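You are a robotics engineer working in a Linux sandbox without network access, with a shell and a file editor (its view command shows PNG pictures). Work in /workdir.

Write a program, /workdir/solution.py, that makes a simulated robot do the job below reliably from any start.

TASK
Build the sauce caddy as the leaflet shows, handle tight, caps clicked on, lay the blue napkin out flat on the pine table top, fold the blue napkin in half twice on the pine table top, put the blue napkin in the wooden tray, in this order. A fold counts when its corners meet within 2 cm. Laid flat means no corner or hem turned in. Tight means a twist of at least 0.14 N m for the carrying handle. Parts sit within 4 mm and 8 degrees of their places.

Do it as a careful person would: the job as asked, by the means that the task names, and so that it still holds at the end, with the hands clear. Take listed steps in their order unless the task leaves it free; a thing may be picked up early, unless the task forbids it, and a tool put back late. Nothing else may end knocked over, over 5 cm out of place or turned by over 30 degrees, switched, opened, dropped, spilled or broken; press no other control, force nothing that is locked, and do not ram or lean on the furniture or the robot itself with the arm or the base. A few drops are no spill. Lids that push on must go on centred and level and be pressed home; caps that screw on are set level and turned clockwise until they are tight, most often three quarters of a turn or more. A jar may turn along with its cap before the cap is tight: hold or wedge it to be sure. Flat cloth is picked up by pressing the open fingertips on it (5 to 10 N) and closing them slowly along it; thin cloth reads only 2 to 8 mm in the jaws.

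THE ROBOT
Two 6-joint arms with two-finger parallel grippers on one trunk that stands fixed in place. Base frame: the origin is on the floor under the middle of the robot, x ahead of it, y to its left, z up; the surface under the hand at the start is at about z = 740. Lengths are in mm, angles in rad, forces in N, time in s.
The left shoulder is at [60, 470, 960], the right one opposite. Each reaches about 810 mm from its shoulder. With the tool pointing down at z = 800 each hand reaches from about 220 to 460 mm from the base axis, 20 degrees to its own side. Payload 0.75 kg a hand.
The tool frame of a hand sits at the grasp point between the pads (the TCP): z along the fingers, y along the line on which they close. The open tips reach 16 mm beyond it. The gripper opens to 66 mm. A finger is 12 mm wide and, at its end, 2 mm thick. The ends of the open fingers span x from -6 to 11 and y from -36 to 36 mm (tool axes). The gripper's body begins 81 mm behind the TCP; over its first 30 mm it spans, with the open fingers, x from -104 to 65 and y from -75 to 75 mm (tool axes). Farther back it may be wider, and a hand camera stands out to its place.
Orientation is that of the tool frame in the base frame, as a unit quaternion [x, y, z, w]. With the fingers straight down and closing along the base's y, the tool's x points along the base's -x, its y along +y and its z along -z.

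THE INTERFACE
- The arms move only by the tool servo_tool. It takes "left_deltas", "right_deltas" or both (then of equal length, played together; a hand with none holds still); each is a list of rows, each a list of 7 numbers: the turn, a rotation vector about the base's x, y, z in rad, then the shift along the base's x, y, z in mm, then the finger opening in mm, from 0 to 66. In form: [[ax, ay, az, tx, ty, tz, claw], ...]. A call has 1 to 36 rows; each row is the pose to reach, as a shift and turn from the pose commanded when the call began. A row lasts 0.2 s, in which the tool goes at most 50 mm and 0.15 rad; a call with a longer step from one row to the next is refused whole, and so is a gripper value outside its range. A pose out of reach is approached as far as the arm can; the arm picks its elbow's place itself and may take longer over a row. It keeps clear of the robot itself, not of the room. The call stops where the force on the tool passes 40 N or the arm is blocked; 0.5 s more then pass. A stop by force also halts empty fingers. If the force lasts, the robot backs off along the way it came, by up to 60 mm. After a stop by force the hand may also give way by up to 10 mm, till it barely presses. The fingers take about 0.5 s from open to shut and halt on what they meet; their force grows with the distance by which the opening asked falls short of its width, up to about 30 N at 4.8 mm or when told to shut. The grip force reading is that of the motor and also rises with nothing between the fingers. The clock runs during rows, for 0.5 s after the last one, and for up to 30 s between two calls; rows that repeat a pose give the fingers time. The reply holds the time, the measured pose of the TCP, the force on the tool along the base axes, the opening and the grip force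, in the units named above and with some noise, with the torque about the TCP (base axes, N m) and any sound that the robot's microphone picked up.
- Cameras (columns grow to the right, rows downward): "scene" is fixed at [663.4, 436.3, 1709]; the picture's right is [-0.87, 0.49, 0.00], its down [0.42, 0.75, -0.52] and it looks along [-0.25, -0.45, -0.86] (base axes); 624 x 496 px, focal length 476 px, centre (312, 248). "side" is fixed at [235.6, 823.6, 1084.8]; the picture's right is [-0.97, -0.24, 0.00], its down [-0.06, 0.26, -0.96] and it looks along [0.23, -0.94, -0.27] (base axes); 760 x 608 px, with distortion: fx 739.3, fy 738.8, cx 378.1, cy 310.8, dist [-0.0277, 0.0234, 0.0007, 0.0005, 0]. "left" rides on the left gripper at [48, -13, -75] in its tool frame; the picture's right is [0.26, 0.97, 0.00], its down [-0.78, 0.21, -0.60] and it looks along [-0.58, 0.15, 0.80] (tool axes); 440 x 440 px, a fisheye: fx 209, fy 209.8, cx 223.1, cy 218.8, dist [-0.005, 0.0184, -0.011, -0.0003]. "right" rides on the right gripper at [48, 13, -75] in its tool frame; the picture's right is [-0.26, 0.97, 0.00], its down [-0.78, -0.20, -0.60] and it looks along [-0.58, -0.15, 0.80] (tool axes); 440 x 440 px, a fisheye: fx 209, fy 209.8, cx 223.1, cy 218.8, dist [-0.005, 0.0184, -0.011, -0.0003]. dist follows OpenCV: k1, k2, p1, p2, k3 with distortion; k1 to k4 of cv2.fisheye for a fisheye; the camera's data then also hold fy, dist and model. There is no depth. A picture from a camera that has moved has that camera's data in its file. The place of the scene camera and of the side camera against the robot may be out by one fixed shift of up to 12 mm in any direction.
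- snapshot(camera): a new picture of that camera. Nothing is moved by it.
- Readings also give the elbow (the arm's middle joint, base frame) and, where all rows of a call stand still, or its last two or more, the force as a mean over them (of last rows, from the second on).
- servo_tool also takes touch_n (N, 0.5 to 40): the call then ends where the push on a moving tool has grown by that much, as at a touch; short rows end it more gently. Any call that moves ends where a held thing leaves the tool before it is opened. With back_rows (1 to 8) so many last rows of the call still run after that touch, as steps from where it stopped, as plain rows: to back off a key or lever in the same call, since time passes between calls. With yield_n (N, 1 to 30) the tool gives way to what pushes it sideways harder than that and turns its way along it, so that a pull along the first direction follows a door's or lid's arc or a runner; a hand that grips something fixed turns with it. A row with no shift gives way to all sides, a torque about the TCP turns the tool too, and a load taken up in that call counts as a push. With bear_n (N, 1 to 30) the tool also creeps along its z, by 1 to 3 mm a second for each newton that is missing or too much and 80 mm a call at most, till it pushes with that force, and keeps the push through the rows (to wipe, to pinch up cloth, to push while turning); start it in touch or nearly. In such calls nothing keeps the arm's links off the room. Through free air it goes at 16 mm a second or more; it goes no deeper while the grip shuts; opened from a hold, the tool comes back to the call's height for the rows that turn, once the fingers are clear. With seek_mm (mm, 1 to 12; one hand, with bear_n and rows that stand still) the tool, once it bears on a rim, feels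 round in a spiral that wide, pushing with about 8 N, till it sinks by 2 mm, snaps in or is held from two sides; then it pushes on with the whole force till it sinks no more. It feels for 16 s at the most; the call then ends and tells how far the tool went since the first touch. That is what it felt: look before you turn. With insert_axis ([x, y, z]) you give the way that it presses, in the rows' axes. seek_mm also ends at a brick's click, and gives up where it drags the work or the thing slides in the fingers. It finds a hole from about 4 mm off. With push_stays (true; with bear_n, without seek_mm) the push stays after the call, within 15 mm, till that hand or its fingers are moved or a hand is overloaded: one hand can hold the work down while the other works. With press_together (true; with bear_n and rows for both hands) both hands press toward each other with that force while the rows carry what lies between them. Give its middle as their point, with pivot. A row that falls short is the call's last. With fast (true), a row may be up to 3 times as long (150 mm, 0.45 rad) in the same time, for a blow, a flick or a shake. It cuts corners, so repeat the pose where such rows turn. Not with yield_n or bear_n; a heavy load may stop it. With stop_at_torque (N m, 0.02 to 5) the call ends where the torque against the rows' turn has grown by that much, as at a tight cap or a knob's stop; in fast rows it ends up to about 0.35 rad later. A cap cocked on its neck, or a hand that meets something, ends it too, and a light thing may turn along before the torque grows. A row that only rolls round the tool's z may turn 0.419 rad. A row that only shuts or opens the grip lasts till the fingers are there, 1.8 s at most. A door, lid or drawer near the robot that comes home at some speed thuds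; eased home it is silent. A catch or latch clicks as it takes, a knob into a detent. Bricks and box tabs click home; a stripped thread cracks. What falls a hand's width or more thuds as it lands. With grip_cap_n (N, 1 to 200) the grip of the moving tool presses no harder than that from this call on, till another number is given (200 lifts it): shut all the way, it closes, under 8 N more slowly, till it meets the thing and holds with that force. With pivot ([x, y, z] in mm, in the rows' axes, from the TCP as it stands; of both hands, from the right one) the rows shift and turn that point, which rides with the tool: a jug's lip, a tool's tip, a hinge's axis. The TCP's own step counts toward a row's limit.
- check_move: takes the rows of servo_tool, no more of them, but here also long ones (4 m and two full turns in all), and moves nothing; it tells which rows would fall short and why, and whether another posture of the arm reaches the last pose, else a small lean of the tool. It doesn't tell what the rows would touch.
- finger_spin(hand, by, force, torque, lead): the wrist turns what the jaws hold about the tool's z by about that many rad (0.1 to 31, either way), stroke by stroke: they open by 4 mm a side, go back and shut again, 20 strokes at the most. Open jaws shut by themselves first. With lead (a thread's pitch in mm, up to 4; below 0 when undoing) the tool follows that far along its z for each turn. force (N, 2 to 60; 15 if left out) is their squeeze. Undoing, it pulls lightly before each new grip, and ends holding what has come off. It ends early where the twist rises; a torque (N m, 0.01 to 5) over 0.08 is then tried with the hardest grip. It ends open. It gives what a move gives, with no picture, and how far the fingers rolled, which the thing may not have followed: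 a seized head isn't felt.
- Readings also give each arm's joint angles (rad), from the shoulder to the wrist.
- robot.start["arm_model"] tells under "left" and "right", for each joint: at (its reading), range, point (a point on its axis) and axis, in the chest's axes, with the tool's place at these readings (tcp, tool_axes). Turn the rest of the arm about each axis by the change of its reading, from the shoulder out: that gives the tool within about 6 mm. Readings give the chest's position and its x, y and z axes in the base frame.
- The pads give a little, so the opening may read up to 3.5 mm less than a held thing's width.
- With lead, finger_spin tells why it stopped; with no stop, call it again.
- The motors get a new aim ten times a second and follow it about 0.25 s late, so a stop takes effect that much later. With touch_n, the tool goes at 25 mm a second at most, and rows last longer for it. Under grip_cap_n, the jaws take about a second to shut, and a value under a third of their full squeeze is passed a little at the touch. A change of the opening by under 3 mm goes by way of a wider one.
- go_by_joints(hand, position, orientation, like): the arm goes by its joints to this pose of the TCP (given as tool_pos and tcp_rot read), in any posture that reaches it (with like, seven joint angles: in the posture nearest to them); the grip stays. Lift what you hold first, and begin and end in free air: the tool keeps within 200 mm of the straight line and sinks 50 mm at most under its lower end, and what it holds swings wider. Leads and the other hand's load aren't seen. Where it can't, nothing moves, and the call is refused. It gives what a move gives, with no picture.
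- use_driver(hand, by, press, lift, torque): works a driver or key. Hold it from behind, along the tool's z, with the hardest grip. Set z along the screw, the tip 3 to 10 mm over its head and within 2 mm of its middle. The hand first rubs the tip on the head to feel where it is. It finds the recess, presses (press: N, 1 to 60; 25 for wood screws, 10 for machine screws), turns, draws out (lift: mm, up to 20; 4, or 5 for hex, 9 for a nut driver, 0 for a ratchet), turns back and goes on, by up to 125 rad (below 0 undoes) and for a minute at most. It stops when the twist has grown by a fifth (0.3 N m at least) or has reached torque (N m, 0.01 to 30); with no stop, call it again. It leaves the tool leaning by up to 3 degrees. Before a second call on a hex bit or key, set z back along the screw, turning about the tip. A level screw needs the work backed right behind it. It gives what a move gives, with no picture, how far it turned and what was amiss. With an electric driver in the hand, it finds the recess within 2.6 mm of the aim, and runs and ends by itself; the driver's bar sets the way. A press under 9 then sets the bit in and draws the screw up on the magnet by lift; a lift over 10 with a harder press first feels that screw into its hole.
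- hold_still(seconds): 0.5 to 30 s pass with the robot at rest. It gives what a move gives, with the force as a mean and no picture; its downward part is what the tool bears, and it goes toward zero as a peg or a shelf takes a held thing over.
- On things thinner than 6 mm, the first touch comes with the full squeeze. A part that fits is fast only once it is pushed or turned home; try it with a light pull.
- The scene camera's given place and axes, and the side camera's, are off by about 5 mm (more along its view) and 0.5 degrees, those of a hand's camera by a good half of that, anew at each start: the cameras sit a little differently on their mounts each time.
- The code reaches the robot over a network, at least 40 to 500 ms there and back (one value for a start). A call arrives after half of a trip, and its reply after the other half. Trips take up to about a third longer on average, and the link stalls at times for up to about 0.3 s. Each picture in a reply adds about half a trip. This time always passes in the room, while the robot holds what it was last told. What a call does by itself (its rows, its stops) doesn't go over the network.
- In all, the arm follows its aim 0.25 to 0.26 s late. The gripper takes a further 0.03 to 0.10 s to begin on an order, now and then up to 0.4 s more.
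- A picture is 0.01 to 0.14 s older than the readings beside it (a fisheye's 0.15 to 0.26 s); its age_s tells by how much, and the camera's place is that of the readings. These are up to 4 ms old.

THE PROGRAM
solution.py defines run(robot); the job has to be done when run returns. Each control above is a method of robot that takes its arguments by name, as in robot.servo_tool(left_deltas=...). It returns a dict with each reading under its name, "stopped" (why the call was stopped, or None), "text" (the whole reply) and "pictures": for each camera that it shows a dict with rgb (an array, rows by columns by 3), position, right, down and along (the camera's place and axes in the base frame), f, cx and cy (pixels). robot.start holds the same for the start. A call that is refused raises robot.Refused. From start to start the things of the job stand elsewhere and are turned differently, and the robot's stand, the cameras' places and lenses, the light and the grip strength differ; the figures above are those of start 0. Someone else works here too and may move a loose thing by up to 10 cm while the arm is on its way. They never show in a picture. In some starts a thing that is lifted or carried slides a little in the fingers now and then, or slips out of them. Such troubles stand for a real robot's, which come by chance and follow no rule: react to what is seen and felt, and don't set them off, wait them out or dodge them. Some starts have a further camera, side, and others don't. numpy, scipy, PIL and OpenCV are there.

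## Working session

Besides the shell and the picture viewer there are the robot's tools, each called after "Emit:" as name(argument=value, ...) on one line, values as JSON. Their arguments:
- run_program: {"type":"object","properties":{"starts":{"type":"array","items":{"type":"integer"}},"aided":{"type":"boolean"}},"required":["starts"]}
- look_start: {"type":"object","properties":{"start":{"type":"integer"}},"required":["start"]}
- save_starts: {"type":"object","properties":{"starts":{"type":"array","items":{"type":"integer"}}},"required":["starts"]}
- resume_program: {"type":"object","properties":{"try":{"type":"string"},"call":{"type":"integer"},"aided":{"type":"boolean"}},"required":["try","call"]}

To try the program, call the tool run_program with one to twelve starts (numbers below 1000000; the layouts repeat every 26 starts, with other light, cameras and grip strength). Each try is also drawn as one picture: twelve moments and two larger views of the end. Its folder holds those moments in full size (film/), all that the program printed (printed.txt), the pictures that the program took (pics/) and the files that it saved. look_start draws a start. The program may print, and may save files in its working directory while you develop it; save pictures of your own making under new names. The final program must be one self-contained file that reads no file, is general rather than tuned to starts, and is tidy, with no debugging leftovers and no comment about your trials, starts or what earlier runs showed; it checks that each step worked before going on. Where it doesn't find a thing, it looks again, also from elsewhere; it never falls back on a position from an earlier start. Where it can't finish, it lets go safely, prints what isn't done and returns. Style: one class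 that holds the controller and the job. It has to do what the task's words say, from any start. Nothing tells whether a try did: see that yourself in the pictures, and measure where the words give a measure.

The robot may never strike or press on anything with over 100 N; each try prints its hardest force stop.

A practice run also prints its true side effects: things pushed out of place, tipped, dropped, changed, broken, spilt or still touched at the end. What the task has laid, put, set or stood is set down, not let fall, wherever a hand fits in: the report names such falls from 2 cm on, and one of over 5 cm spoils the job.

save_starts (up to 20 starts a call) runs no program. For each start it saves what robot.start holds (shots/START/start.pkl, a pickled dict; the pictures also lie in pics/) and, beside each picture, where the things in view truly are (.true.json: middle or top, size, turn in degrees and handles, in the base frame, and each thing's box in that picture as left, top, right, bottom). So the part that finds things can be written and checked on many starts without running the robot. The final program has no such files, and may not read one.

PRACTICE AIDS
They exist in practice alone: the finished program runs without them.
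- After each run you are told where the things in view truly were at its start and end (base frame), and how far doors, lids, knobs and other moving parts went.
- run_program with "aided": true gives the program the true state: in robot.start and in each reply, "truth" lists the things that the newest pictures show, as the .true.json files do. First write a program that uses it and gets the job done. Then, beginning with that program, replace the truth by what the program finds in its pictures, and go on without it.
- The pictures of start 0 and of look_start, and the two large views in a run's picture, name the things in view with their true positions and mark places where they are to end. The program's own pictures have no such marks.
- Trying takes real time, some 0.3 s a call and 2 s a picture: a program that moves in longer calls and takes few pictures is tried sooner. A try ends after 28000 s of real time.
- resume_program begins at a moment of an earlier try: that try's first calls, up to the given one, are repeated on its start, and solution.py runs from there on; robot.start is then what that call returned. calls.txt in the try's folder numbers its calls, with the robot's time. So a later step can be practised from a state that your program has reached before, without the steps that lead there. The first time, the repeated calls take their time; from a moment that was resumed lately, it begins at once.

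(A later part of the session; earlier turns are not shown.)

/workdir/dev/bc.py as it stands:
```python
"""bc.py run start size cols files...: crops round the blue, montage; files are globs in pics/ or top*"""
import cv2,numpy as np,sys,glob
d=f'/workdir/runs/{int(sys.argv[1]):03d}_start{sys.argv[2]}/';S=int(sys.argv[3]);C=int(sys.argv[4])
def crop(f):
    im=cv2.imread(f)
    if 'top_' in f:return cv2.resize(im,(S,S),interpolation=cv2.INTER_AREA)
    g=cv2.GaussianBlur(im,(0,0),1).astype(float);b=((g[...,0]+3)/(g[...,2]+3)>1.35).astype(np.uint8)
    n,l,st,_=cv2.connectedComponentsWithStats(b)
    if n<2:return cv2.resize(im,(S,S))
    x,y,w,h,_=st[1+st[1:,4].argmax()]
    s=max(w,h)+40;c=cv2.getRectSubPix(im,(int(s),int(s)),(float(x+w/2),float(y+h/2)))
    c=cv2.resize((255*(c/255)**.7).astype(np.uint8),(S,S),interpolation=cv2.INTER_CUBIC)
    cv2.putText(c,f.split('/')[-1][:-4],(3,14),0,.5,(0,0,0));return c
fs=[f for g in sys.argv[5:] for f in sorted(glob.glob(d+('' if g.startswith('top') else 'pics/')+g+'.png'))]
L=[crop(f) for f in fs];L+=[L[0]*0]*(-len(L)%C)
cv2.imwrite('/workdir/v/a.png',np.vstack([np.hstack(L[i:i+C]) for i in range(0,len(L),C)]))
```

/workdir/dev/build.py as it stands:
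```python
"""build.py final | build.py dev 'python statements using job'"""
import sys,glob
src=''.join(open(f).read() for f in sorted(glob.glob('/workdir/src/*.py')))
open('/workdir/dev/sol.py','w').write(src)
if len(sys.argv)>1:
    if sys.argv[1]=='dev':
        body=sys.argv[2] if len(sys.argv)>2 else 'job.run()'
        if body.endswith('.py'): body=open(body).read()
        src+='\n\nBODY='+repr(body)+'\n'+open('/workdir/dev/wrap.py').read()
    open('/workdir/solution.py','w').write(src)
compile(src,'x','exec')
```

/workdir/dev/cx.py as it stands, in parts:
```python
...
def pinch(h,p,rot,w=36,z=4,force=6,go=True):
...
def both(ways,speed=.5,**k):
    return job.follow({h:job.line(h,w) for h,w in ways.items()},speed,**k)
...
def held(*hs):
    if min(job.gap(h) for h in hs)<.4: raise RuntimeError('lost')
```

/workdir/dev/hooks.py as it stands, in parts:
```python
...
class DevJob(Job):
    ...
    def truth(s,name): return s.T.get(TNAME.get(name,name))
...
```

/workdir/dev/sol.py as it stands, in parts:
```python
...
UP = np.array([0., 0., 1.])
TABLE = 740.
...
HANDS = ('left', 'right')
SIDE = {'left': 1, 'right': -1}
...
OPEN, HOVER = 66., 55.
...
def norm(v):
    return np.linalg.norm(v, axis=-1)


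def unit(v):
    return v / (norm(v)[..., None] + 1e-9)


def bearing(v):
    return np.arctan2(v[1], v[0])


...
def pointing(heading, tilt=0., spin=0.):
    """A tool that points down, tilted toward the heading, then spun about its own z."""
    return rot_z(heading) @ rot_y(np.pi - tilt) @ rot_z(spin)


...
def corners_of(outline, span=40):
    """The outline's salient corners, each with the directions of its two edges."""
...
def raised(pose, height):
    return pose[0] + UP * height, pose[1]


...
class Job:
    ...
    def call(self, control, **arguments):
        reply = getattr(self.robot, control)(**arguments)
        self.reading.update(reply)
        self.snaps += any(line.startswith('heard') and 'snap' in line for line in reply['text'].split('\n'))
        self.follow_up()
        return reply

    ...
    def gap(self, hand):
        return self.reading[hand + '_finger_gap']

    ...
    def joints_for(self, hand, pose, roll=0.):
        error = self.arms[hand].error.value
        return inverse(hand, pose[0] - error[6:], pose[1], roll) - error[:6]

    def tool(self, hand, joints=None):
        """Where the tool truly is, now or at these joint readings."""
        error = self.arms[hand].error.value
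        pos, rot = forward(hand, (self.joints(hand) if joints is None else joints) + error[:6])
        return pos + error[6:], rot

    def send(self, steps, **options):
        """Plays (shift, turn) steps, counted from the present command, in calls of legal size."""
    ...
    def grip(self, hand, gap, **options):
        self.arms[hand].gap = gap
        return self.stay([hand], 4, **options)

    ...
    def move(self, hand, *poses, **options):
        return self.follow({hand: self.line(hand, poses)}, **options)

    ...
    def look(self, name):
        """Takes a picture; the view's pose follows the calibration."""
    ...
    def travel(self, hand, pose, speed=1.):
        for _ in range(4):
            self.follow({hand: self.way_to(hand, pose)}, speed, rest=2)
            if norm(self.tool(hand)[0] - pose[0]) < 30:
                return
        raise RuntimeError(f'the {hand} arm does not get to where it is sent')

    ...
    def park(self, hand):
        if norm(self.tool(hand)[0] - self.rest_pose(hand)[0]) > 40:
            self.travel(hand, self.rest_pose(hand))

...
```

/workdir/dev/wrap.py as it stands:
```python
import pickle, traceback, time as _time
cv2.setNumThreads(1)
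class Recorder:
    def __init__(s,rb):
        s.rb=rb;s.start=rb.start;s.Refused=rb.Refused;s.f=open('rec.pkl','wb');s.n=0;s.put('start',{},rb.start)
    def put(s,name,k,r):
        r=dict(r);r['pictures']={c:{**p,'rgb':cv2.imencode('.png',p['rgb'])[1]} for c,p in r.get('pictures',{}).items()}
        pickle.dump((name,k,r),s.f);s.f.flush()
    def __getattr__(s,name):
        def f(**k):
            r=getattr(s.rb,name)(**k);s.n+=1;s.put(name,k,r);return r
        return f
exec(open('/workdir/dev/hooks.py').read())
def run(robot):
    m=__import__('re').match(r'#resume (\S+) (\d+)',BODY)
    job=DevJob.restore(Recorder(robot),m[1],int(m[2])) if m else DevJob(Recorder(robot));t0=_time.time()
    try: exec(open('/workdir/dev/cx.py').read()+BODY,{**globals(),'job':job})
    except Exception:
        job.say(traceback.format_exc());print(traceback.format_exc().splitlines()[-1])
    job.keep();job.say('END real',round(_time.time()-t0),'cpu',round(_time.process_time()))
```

View /workdir/v/a.png

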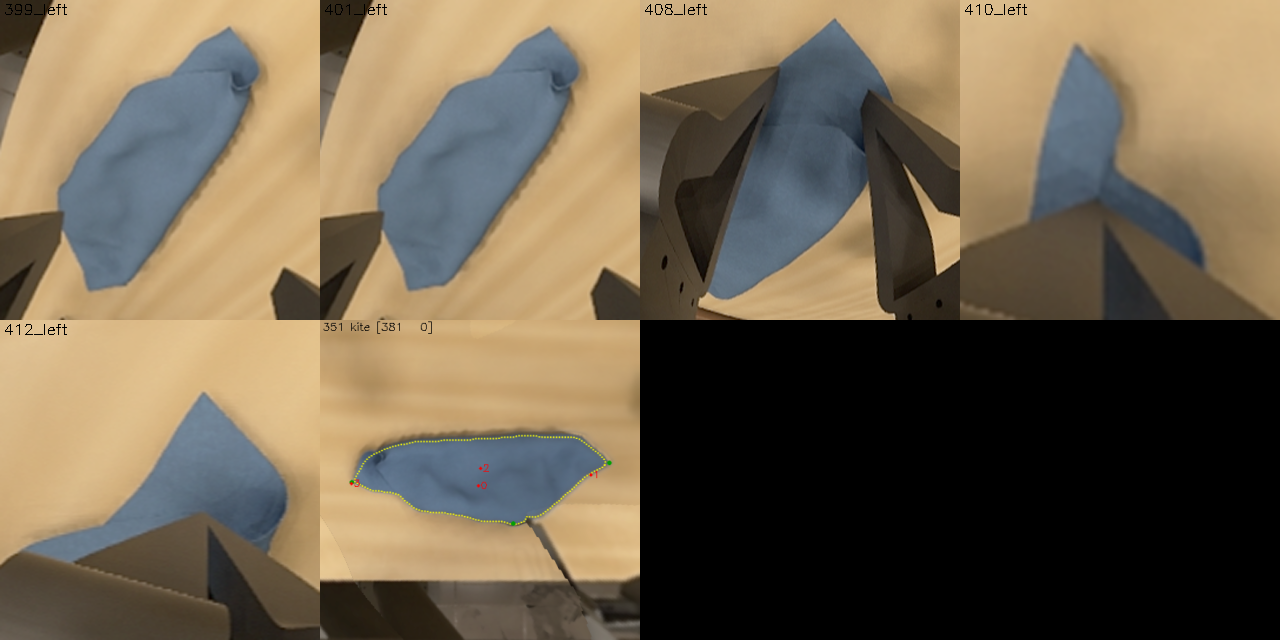

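```bash
cd /workdir; python3 - <<'E'
import cv2,numpy as np
def crop(f,box=None):
    im=cv2.imread(f);g=cv2.GaussianBlur(im,(0,0),.8).astype(np.float32);b=((g[...,0]+3)/(g[...,2]+3)>1.35).astype(np.uint8)
    n,l,st,_=cv2.connectedComponentsWithStats(b);x,y,w,h,_=st[1+st[1:,4].argmax()]
    s=max(w,h)+10;v=g.mean(2);lo,hi=np.percentile(v[b>0],[12,97])
    c=cv2.getRectSubPix(v,(int(s),int(s)),(float(x+w/2),float(y+h/2)))
    return cv2.resize(np.clip((c-lo)/(hi-lo)*255,0,255).astype(np.uint8),(460,460),interpolation=cv2.INTER_CUBIC)
cv2.imwrite('v/a.png',np.hstack([crop('runs/'+f) for f in ('023_start23/pics/410_left.png','023_start23/pics/408_left.png','020_start23/pics/359_left.png')]))
E
```

```text
(no output)
```

View /workdir/v/a.png

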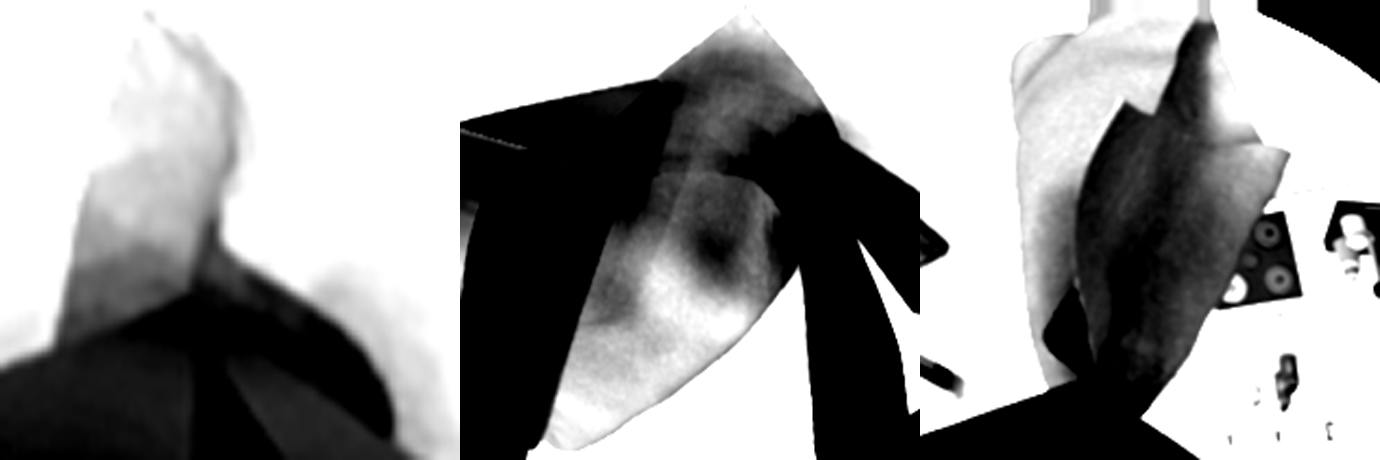

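```bash
cd /workdir/dev; cat > t.py <<'E'
#resume 022_start23 349
job.move('right',raised(job.tool('right'),100));job.arms['right'].gap=OPEN;job.park('right')
h='left'
for w,dd,f,fin in ((24,22,6,0),(36,28,12,0),(36,28,3,0),(60,25,6,0),(50,35,6,1),(66,45,8,1)):
    o=top('kite',('scene','left'))
    k=max(corners_of(o),key=lambda k:k.pos[1]);p=k.pos;d=k.inward
    R=pointing(bearing(d),0);job.say('TRY',w,dd,f)
    pinch(h,p+d*dd,R,w=w,force=f)
    job.move(h,raised(job.tool(h),25),speed=.3,rest=2);job.look(h);job.say('LIFT',job.gap(h),job.truth('blue napkin')['own_corners'][3])
    if fin and job.gap(h)>.4:break
    job.move(h,raised(job.tool(h),-18),speed=.3);job.grip(h,OPEN);job.move(h,raised(job.tool(h),120))
job.move(h,raised(job.tool(h),150),(np.array([400,-150,1190]),pointing(-1.2,1.0)),speed=.8,rest=6);held(h)
nap('hang',('side',))
job.call('servo_tool',fast=True,left_deltas=[[0,0,0,0,y,0,0] for y in (100,100,0,0,100,100,0,0,0,0,0,0,0,0,0,0)]);held(h)
C=nap('shaken',('side',))
z=job.tool(h)[0][2]-(C[:,2].min()-TABLE)
job.move(h,(np.array([400,-170,z+10]),pointing(-1.2,1.0)),(np.array([400,-20,z-45]),pointing(-1.2,.8)),(np.array([400,230,800]),pointing(-1.4,.5)),(np.array([400,270,765]),pointing(-1.5,.3)),speed=.6,rest=3)
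job.travel('right',(np.array([380,-120,1000]),pointing(1.3,.3)))
o=top('kite2',('scene','right'));job.look('side')
E
python3 build.py dev t.py
```

```text
(no output)
```

Emit:
resume_program(try="022_start23", call=349, aided=true)

```text
start 23: the program ran to its end; ended at 926 s after 80 calls; force stops 0; side effects: sc napkin is still touched; picture: runs/024_start23/film.png
truly, at the start (base frame, mm): sauce caddy middle [380.0, 206.0, 760.0], turned 80.0 degrees; red squeeze bottle middle [603.0, 260.0, 787.0], turned 83.0 degrees; yellow squeeze bottle middle [603.0, 471.0, 787.0], turned 20.0 degrees; green squeeze bottle middle [639.0, 47.0, 787.0], turned 168.0 degrees; salt shaker middle [583.0, -181.0, 778.0], turned 166.0 degrees; carrying handle middle [558.0, -63.0, 811.0], turned -144.0 degrees; red nozzle cap middle [514.0, 250.0, 756.0], turned -19.0 degrees; yellow nozzle cap middle [522.0, 185.0, 756.0], turned -25.0 degrees; green nozzle cap middle [573.0, 374.0, 756.0], turned 77.0 degrees; blue napkin middle [449.0, 5.0, 765.0], its own corners [[428.0, 31.0, 743.0], [430.0, -77.0, 743.0], [414.0, -26.0, 785.0], [458.0, 117.0, 741.0]], 20% lying open; pine table top top [590.0, 0.0, 740.0], turned 90.0 degrees; tray top [450.0, -473.0, 745.0], turned 173.0 degrees
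truly, at the end (base frame, mm): sauce caddy middle [398.0, 600.0, 760.0], turned 81.0 degrees; red squeeze bottle middle [357.0, 571.0, 795.0], turned 133.0 degrees; yellow squeeze bottle middle [367.0, 641.0, 795.0], turned -34.0 degrees; green squeeze bottle middle [427.0, 560.0, 795.0], turned -74.0 degrees; salt shaker middle [438.0, 631.0, 786.0], turned 70.0 degrees; carrying handle middle [398.0, 600.0, 839.0], turned -108.0 degrees; red nozzle cap middle [357.0, 571.0, 848.0], turned -24.0 degrees; yellow nozzle cap middle [367.0, 641.0, 848.0], turned -31.0 degrees; green nozzle cap middle [427.0, 560.0, 848.0], turned -148.0 degrees; blue napkin middle [392.0, 147.0, 756.0], its own corners [[409.0, 136.0, 740.0], [365.0, -28.0, 741.0], [411.0, 122.0, 757.0], [388.0, 307.0, 773.0]], 33% lying open; pine table top top [590.0, 0.0, 740.0], turned 90.0 degrees; tray top [450.0, -473.0, 745.0], turned 173.0 degrees; wooden tray middle [450.0, -473.0, 751.0], turned 173.0 degrees; leaflet middle [800.0, 112.0, 873.0], turned -93.0 degrees
```

```bash
cd /workdir; grep -v -E "settle|area" runs/024_start23/log.txt | cut -c1-160; python3 dev/bc.py 24 23 170 8 '*left' '*side' 
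```

```text
353 t786 NAP kite [[373, 3, 741], [388, -152, 741], [397, 0, 746], [376, 178, 741]] 0.36 771.0 gaps 66.1 65.9
353 t786 TRY 24 22 6
357 t795   press (6, 6) {} moved [ 0.8 -1.1  0. ] F [-2.0, 2.2, 8.5] gap 24.0 load-seat 
359 t804 pinch left [ 3.  -3.7  1.4] [ 3.3 -5.6  1.5] 0.0
362 t806 LIFT 0.0 [372.0, 177.0, 741.0]
367 t812 NAP kite [[373, 3, 741], [388, -152, 741], [398, 0, 746], [380, 181, 741]] 0.37 771.0 gaps 65.9 65.9
367 t812 TRY 36 28 12
373 t823   press (12, 6) {} moved [ 0.5 -0.2 -0.2] F [-4.6, 3.0, 11.7] gap 35.9 load-seat 
375 t832 pinch left [0.5 0.5 1.1] [3.6 0.3 1. ] 2.2
378 t834 LIFT 2.2 [385.0, 175.0, 779.0]
383 t840 NAP kite [[374, 9, 741], [386, -148, 741], [399, 5, 747], [394, 193, 741]] 0.36 771.0 gaps 65.9 65.9
383 t840 TRY 36 28 3
387 t848   press (3, 6) {} moved [ 0.4 -0.3  0.1] F [-3.5, 3.1, 3.4] gap 35.9 load-seat 
389 t852 pinch left [0.3 0.5 1.4] [ 0.7 -1.   1.2] 2.2
392 t855 LIFT 2.2 [397.0, 185.0, 782.0]
397 t860 NAP kite [[375, 17, 742], [383, -141, 741], [401, 14, 747], [399, 196, 741]] 0.36 771.0 gaps 65.5 65.9
397 t860 TRY 60 25 6
401 t868   press (6, 6) {} moved [ 0.4 -0.3 -0.2] F [-4.9, 3.9, 7.2] gap 59.1 load-seat 
403 t875 pinch left [-1.   0.9 -0.2] [-3.7 -3.2 -0.1] 1.4
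406 t877 LIFT 1.4 [406.0, 179.0, 795.0]
411 t883 NAP kite [[376, 21, 742], [381, -138, 741], [403, 17, 746], [407, 199, 750]] 0.37 771.0 gaps 66.0 65.9
411 t883 TRY 50 35 6
415 t891   press (6, 6) {} moved [ 0.1 -0.  -0.1] F [-1.2, 1.6, 8.7] gap 49.9 load-seat 
417 t898 pinch left [ 2.5 -1.5  1.6] [ 2.6 -3.6  1.5] 2.1
420 t900 LIFT 2.1 [416.0, 181.0, 798.0]
421 t905   < servo_tool {}  ['left hand out of reach, approached as far as the arm can: row 16 (row 16: the arm is stretched; short by 31.0 mm and 0.087 rad)']
422 t905 NAP hang [[465, -58, 874], [410, -119, 801], [445, -98, 932], [405, -57, 1107]] 0.13 1123.0 gaps 2.1 65.9
424 t912 NAP shaken [[456, -60, 870], [405, -142, 800], [457, -96, 930], [404, -60, 1106]] 0.14 1121.0 gaps 2.1 65.9
428 t924 NAP kite2 [[409, 136, 740], [365, -28, 741], [411, 122, 757], [388, 307, 773]] 0.33 790.0 gaps 2.1 65.9
429 t924 END real 288 cpu 3
```

View /workdir/v/a.png

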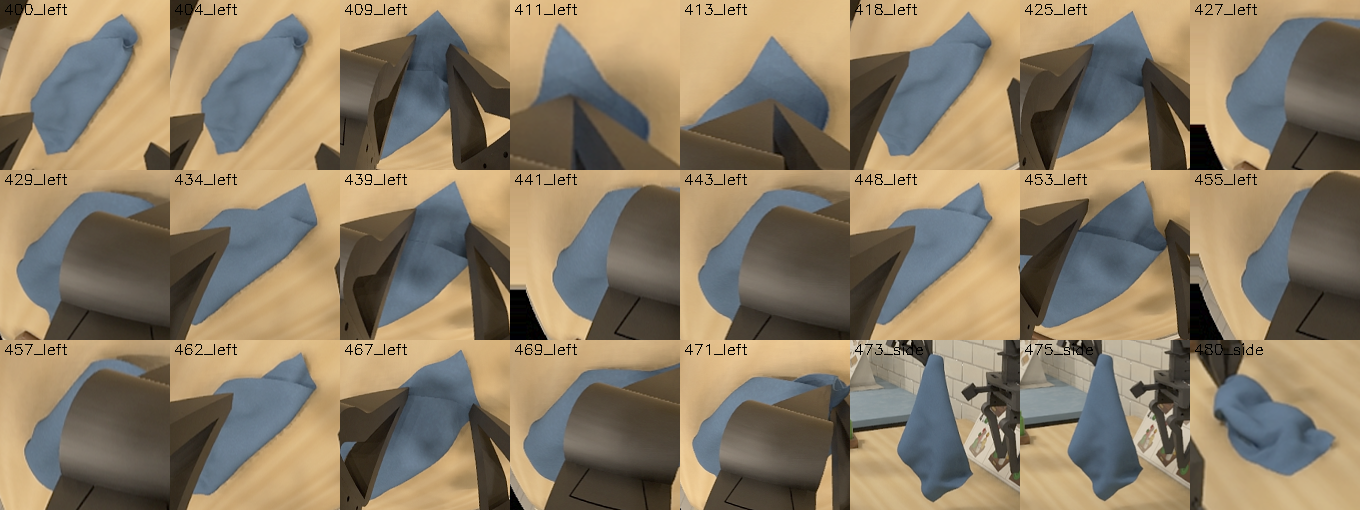

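```bash
cd /workdir/dev; cat > t.py <<'E'
#resume 024_start23 424
h='left'
job.move(h,(np.array([380,60,1160]),pointing(-.9,.6)),rest=4)
job.travel('right',(np.array([380,-110,900]),pointing(1.5,1.5)))
for a in (-.9,.6,-2.4):
    job.move(h,(np.array([340,120,1110]),pointing(a,0)),rest=6)
    nap('hang',('right','side'))
job.park('right')
job.move(h,(np.array([380,120,1150]),pointing(-.9,1.2)),rest=4)
job.call('servo_tool',fast=True,left_deltas=[[0,0,0,0,0,z,0] for z in (140,140,0,0,140,140,0,0,140,140,0,0,0,0,0,0,0,0)]);held(h)
nap('shaken z',('side',))
ax=job.tool(h)[1][:,1]
job.call('servo_tool',fast=True,left_deltas=[[*(ax*z*-.44),0,0,z*100,0] for z in (1,0,1,0,1,0,1,0,1,0,0,0,0,0,0,0)]);held(h)
nap('shaken wrist',('side',))
job.call('servo_tool',fast=True,left_deltas=[[0,0,0,0,y,0,0] for y in (145,290,145,0,145,290,145,0,0,0,0,0,0,0,0,0,0,0,0,0)]);held(h)
nap('shaken y',('side',))
E
python3 build.py dev t.py
```

```text
(no output)
```

Emit:
resume_program(try="024_start23", call=424, aided=true)

```text
start 23: the program ran to its end; ended at 979 s after 21 calls; force stops 0; side effects: sc napkin is still touched; picture: runs/025_start23/film.png
truly, at the start (base frame, mm): sauce caddy middle [380.0, 206.0, 760.0], turned 80.0 degrees; red squeeze bottle middle [603.0, 260.0, 787.0], turned 83.0 degrees; yellow squeeze bottle middle [603.0, 471.0, 787.0], turned 20.0 degrees; green squeeze bottle middle [639.0, 47.0, 787.0], turned 168.0 degrees; salt shaker middle [583.0, -181.0, 778.0], turned 166.0 degrees; carrying handle middle [558.0, -63.0, 811.0], turned -144.0 degrees; red nozzle cap middle [514.0, 250.0, 756.0], turned -19.0 degrees; yellow nozzle cap middle [522.0, 185.0, 756.0], turned -25.0 degrees; green nozzle cap middle [573.0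, 374.0, 756.0], turned 77.0 degrees; blue napkin middle [449.0, 5.0, 765.0], its own corners [[428.0, 31.0, 743.0], [430.0, -77.0, 743.0], [414.0, -26.0, 785.0], [458.0, 117.0, 741.0]], 20% lying open; pine table top top [590.0, 0.0, 740.0], turned 90.0 degrees; tray top [450.0, -473.0, 745.0], turned 173.0 degrees
truly, at the end (base frame, mm): sauce caddy middle [398.0, 600.0, 760.0], turned 81.0 degrees; red squeeze bottle middle [357.0, 571.0, 795.0], turned 133.0 degrees; yellow squeeze bottle middle [367.0, 641.0, 795.0], turned -34.0 degrees; green squeeze bottle middle [427.0, 560.0, 795.0], turned -74.0 degrees; salt shaker middle [438.0, 631.0, 786.0], turned 70.0 degrees; carrying handle middle [398.0, 600.0, 839.0], turned -108.0 degrees; red nozzle cap middle [357.0, 571.0, 848.0], turned -24.0 degrees; yellow nozzle cap middle [367.0, 641.0, 848.0], turned -31.0 degrees; green nozzle cap middle [427.0, 560.0, 848.0], turned -148.0 degrees; blue napkin middle [371.0, 85.0, 1088.0], its own corners [[438.0, 129.0, 990.0], [333.0, 78.0, 916.0], [415.0, 103.0, 1052.0], [352.0, 123.0, 1187.0]], 13% lying open; pine table top top [590.0, 0.0, 740.0], turned 90.0 degrees; tray top [450.0, -473.0, 745.0], turned 173.0 degrees; wooden tray middle [450.0, -473.0, 751.0], turned 173.0 degrees
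```

```bash
cd /workdir; grep -v -E "settle|area" runs/025_start23/log.txt | cut -c1-160; python3 dev/bc.py 25 23 300 5 '*right' '*side' 
```

```text
429 t926 NAP hang [[311, 153, 854], [356, 72, 781], [346, 137, 917], [324, 140, 1127]] 0.14 1127.0 gaps 2.3 65.4
432 t932 NAP hang [[298, 106, 859], [388, 134, 786], [320, 137, 922], [317, 111, 1130]] 0.13 1130.0 gaps 2.4 65.4
436 t942 NAP hang [[371, 156, 851], [294, 95, 776], [360, 116, 914], [365, 134, 1121]] 0.14 1121.0 gaps 2.3 65.4
437 t948   < servo_tool {}  ["right hand out of reach, approached as far as the arm can: row 18 (row 18: the arm can't take that pose from this posture; short b
441 t963 NAP shaken z [[408, 158, 922], [370, 69, 855], [424, 128, 987], [361, 140, 1134]] 0.13 1172.0 gaps 2.3 65.4
442 t972   < servo_tool {'fast': True}  ["left hand out of reach, approached as far as the arm can: row 4 (row 4: the arm can't take that pose from this posture
443 t972 NAP shaken wrist [[416, 139, 985], [345, 78, 920], [429, 108, 1052], [361, 126, 1186]] 0.13 1235.0 gaps 2.3 65.4
445 t978 NAP shaken y [[395, 121, 984], [366, 77, 917], [413, 90, 1050], [352, 124, 1187]] 0.12 1235.0 gaps 2.3 65.4
445 t978 END real 140 cpu 1
```

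View /workdir/v/a.png

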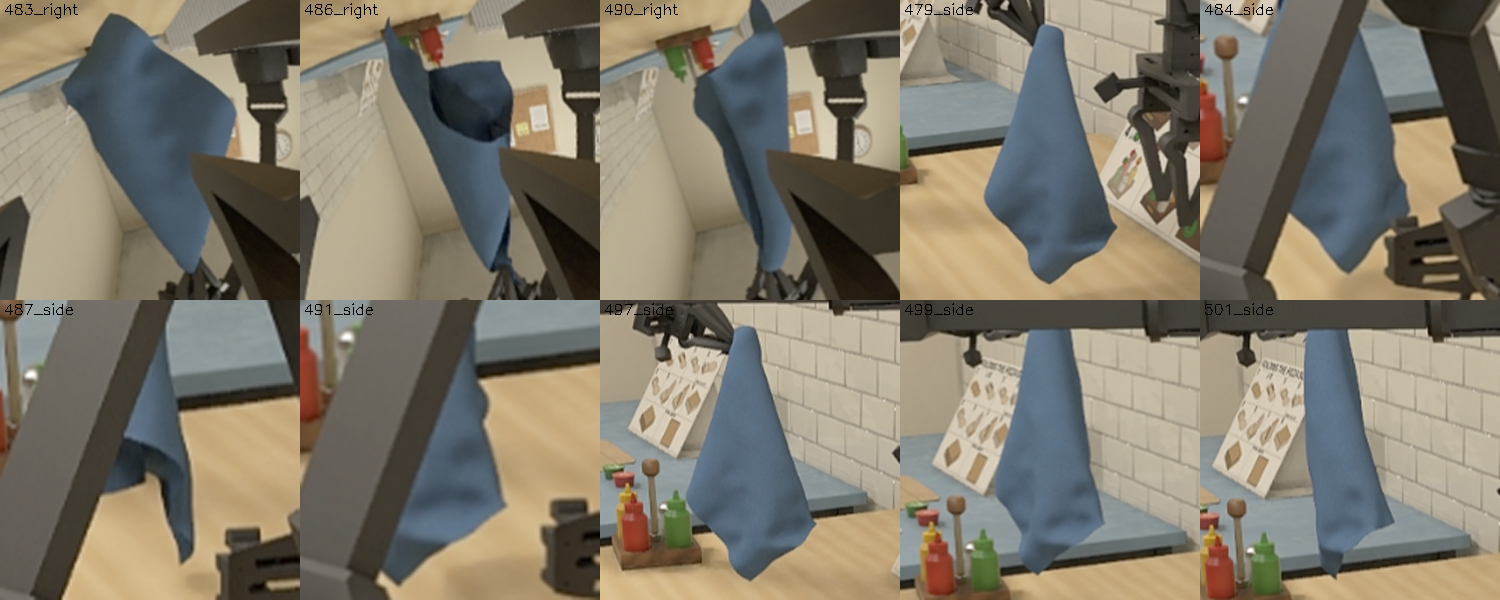

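```bash
cd /workdir/dev; cat > t.py <<'E'
#resume 024_start23 429
o=top('kite2',('scene','right'))
k=min(corners_of(o),key=lambda k:k.pos[1]);A=job.tool('left')[0];ax=unit((A-k.pos)*(1,1,0))
sgn=min((1,-1),key=lambda s:unit(o[(k.index+s*70)%len(o)]-k.pos)@ax)
P=o[(k.index+sgn*70)%len(o)];e=unit(P-k.pos);n=np.cross(UP,e)*sgn
job.say('P',P,n,A)
h='right'
R=min((pointing(bearing(s*e),0) for s in (1,-1)),key=lambda R:abs(job.joints_for(h,(P,R))[5]))
pinch(h,P+n*14,R,w=46,force=6)
held(h)
D=norm((job.tool('left')[0]-job.tool('right')[0])[:2]);job.say('D',D)
Rl=pointing(-1.5,0)
def pair(x,z,d=D):return {'left':(np.array([x,d/2,z]),Rl),'right':(np.array([x,-d/2,z]),R)}
def go(*ps,**k):return both({h:[p[h] for p in ps] for h in HANDS},**k)
go({h:raised(job.tool(h),150) for h in HANDS},pair(400,1050),rest=4);held(*HANDS)
nap('up',('scene','side'));job.say(job.reading['left_ft_force'],job.reading['right_ft_force'])
for i in range(3):
    job.send({h:[(np.array([0,6.*SIDE[h],0]),np.eye(3))]*3 for h in HANDS});job.say(norm(job.tool('left')[0]-job.tool('right')[0]),job.reading['left_ft_force'],job.reading['right_ft_force'],job.gap('left'),job.gap('right'))
C=nap('taut',('scene','side'))
z=1050-(C[:,2].min()-TABLE)
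go(pair(560,z+20),rest=4);go(pair(500,z-25),pair(300,770),pair(270,765),rest=3)
o=top('laid',('scene',));job.look('side')
E
python3 build.py dev t.py
```

```text
(no output)
```

Emit:
resume_program(try="024_start23", call=429, aided=true)

```text
start 23: the program ran to its end; ended at 956 s after 21 calls; force stops 0; side effects: sc napkin is still touched; picture: runs/026_start23/film.png
truly, at the start (base frame, mm): sauce caddy middle [380.0, 206.0, 760.0], turned 80.0 degrees; red squeeze bottle middle [603.0, 260.0, 787.0], turned 83.0 degrees; yellow squeeze bottle middle [603.0, 471.0, 787.0], turned 20.0 degrees; green squeeze bottle middle [639.0, 47.0, 787.0], turned 168.0 degrees; salt shaker middle [583.0, -181.0, 778.0], turned 166.0 degrees; carrying handle middle [558.0, -63.0, 811.0], turned -144.0 degrees; red nozzle cap middle [514.0, 250.0, 756.0], turned -19.0 degrees; yellow nozzle cap middle [522.0, 185.0, 756.0], turned -25.0 degrees; green nozzle cap middle [573.0, 374.0, 756.0], turned 77.0 degrees; blue napkin middle [449.0, 5.0, 765.0], its own corners [[428.0, 31.0, 743.0], [430.0, -77.0, 743.0], [414.0, -26.0, 785.0], [458.0, 117.0, 741.0]], 20% lying open; pine table top top [590.0, 0.0, 740.0], turned 90.0 degrees; tray top [450.0, -473.0, 745.0], turned 173.0 degrees
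truly, at the end (base frame, mm): sauce caddy middle [398.0, 600.0, 760.0], turned 81.0 degrees; red squeeze bottle middle [357.0, 571.0, 795.0], turned 133.0 degrees; yellow squeeze bottle middle [367.0, 641.0, 795.0], turned -34.0 degrees; green squeeze bottle middle [427.0, 560.0, 795.0], turned -74.0 degrees; salt shaker middle [438.0, 631.0, 786.0], turned 70.0 degrees; carrying handle middle [398.0, 600.0, 839.0], turned -108.0 degrees; red nozzle cap middle [357.0, 571.0, 848.0], turned -24.0 degrees; yellow nozzle cap middle [367.0, 641.0, 848.0], turned -31.0 degrees; green nozzle cap middle [427.0, 560.0, 848.0], turned -148.0 degrees; blue napkin middle [301.0, 9.0, 749.0], its own corners [[392.0, -3.0, 741.0], [244.0, -172.0, 750.0], [371.0, 40.0, 757.0], [270.0, 163.0, 778.0]], 42% lying open; pine table top top [590.0, 0.0, 740.0], turned 90.0 degrees; tray top [450.0, -473.0, 745.0], turned 173.0 degrees; wooden tray middle [450.0, -473.0, 751.0], turned 173.0 degrees
```

```bash
cd /workdir; grep -v -E "settle" runs/026_start23/log.txt | cut -c1-160; python3 dev/bc.py 26 23 300 5 '*scene' '*side' 'top*'
```

```text
431 t926 NAP kite2 [[409, 137, 740], [365, -28, 741], [411, 122, 757], [388, 307, 773]] 0.33 790.0 gaps 2.3 65.4
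431 t926    area 161 [(363, -30, 82, 6), (461, 40, 117, 2), (439, 131, 176, 0), (433, 266, 71, 3), (427, 287, 4, 161), (380, 296, 125, 2), (333, 121, 114, 1)]
431 t926 P [424.53  10.29 742.  ] [-0.56  0.83  0.  ] [389.84 276.92 764.39]
432 t929   < servo_tool {}  ['right hand out of reach, approached as far as the arm can: row 9 (row 9: joint 2 at its end (1 is at the shoulder); short by 4.0 m
433 t931   < servo_tool {}  ['right hand out of reach, approached as far as the arm can: row 2 (row 2: joint 2 at its end (1 is at the shoulder); short by 7.0 m
434 t932   < servo_tool {'touch_n': 8}  ['right hand out of reach, approached as far as the arm can: row 4 (row 4: joint 2 at its end (1 is at the shoulder); sh
435 t934   press (6, 6) {} moved [  0.9   0.9 -10.8] F [0.9, 0.6, 1.1] gap 45.7 load-seat 
437 t936   < servo_tool {'bear_n': 6}  ['right hand out of reach, approached as far as the arm can: row 5 (row 5: joint 2 at its end (1 is at the shoulder); sho
437 t936 pinch right [ -7.7 -10.8  11.8] [ -9.3 -11.1   1.5] 29.5
438 t936 D 265.25865687927694
439 t940   < servo_tool {}  ['right hand out of reach, approached as far as the arm can: row 8 (row 8: joint 2 at its end (1 is at the shoulder); short by 41.0 
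441 t940 NAP up [[401, 165, 744], [376, -29, 793], [415, 151, 758], [389, 308, 895]] 0.27 895.0 gaps 2.3 2.2
441 t940 [-0.5, 0.6, -2.8] [2.6, 2.9, -0.7]
442 t942 284.4101778114043 [1.4, -1.1, -2.3] [5.4, 7.7, -0.2] 2.3 2.2
443 t943 295.84346124780143 [2.8, -1.2, -0.9] [5.9, 7.6, -0.4] 2.3 2.2
444 t944 305.9660685088294 [3.3, -1.9, -0.6] [5.7, 7.9, -1.8] 2.3 2.2
446 t944 NAP taut [[397, 174, 744], [378, -43, 788], [398, 170, 760], [394, 323, 899]] 0.22 899.0 gaps 2.3 2.2
447 t948   < servo_tool {}  ['right hand out of reach, approached as far as the arm can: row 7 (row 7: the arm is stretched; short by 13.0 mm and 0.0 rad)']
449 t955 NAP laid [[392, -3, 741], [245, -172, 750], [371, 40, 757], [270, 163, 778]] 0.42 778.0 gaps 2.3 2.2
449 t955    area 163 [(269, -149, 114, 0), (404, -40, 135, 1), (401, 2, 148, 0), (314, 107, 28, 26), (234, 37, 103, 3), (232, 11, 144, 1), (250, -140, 104, 0)]
450 t955 END real 88 cpu 1
```

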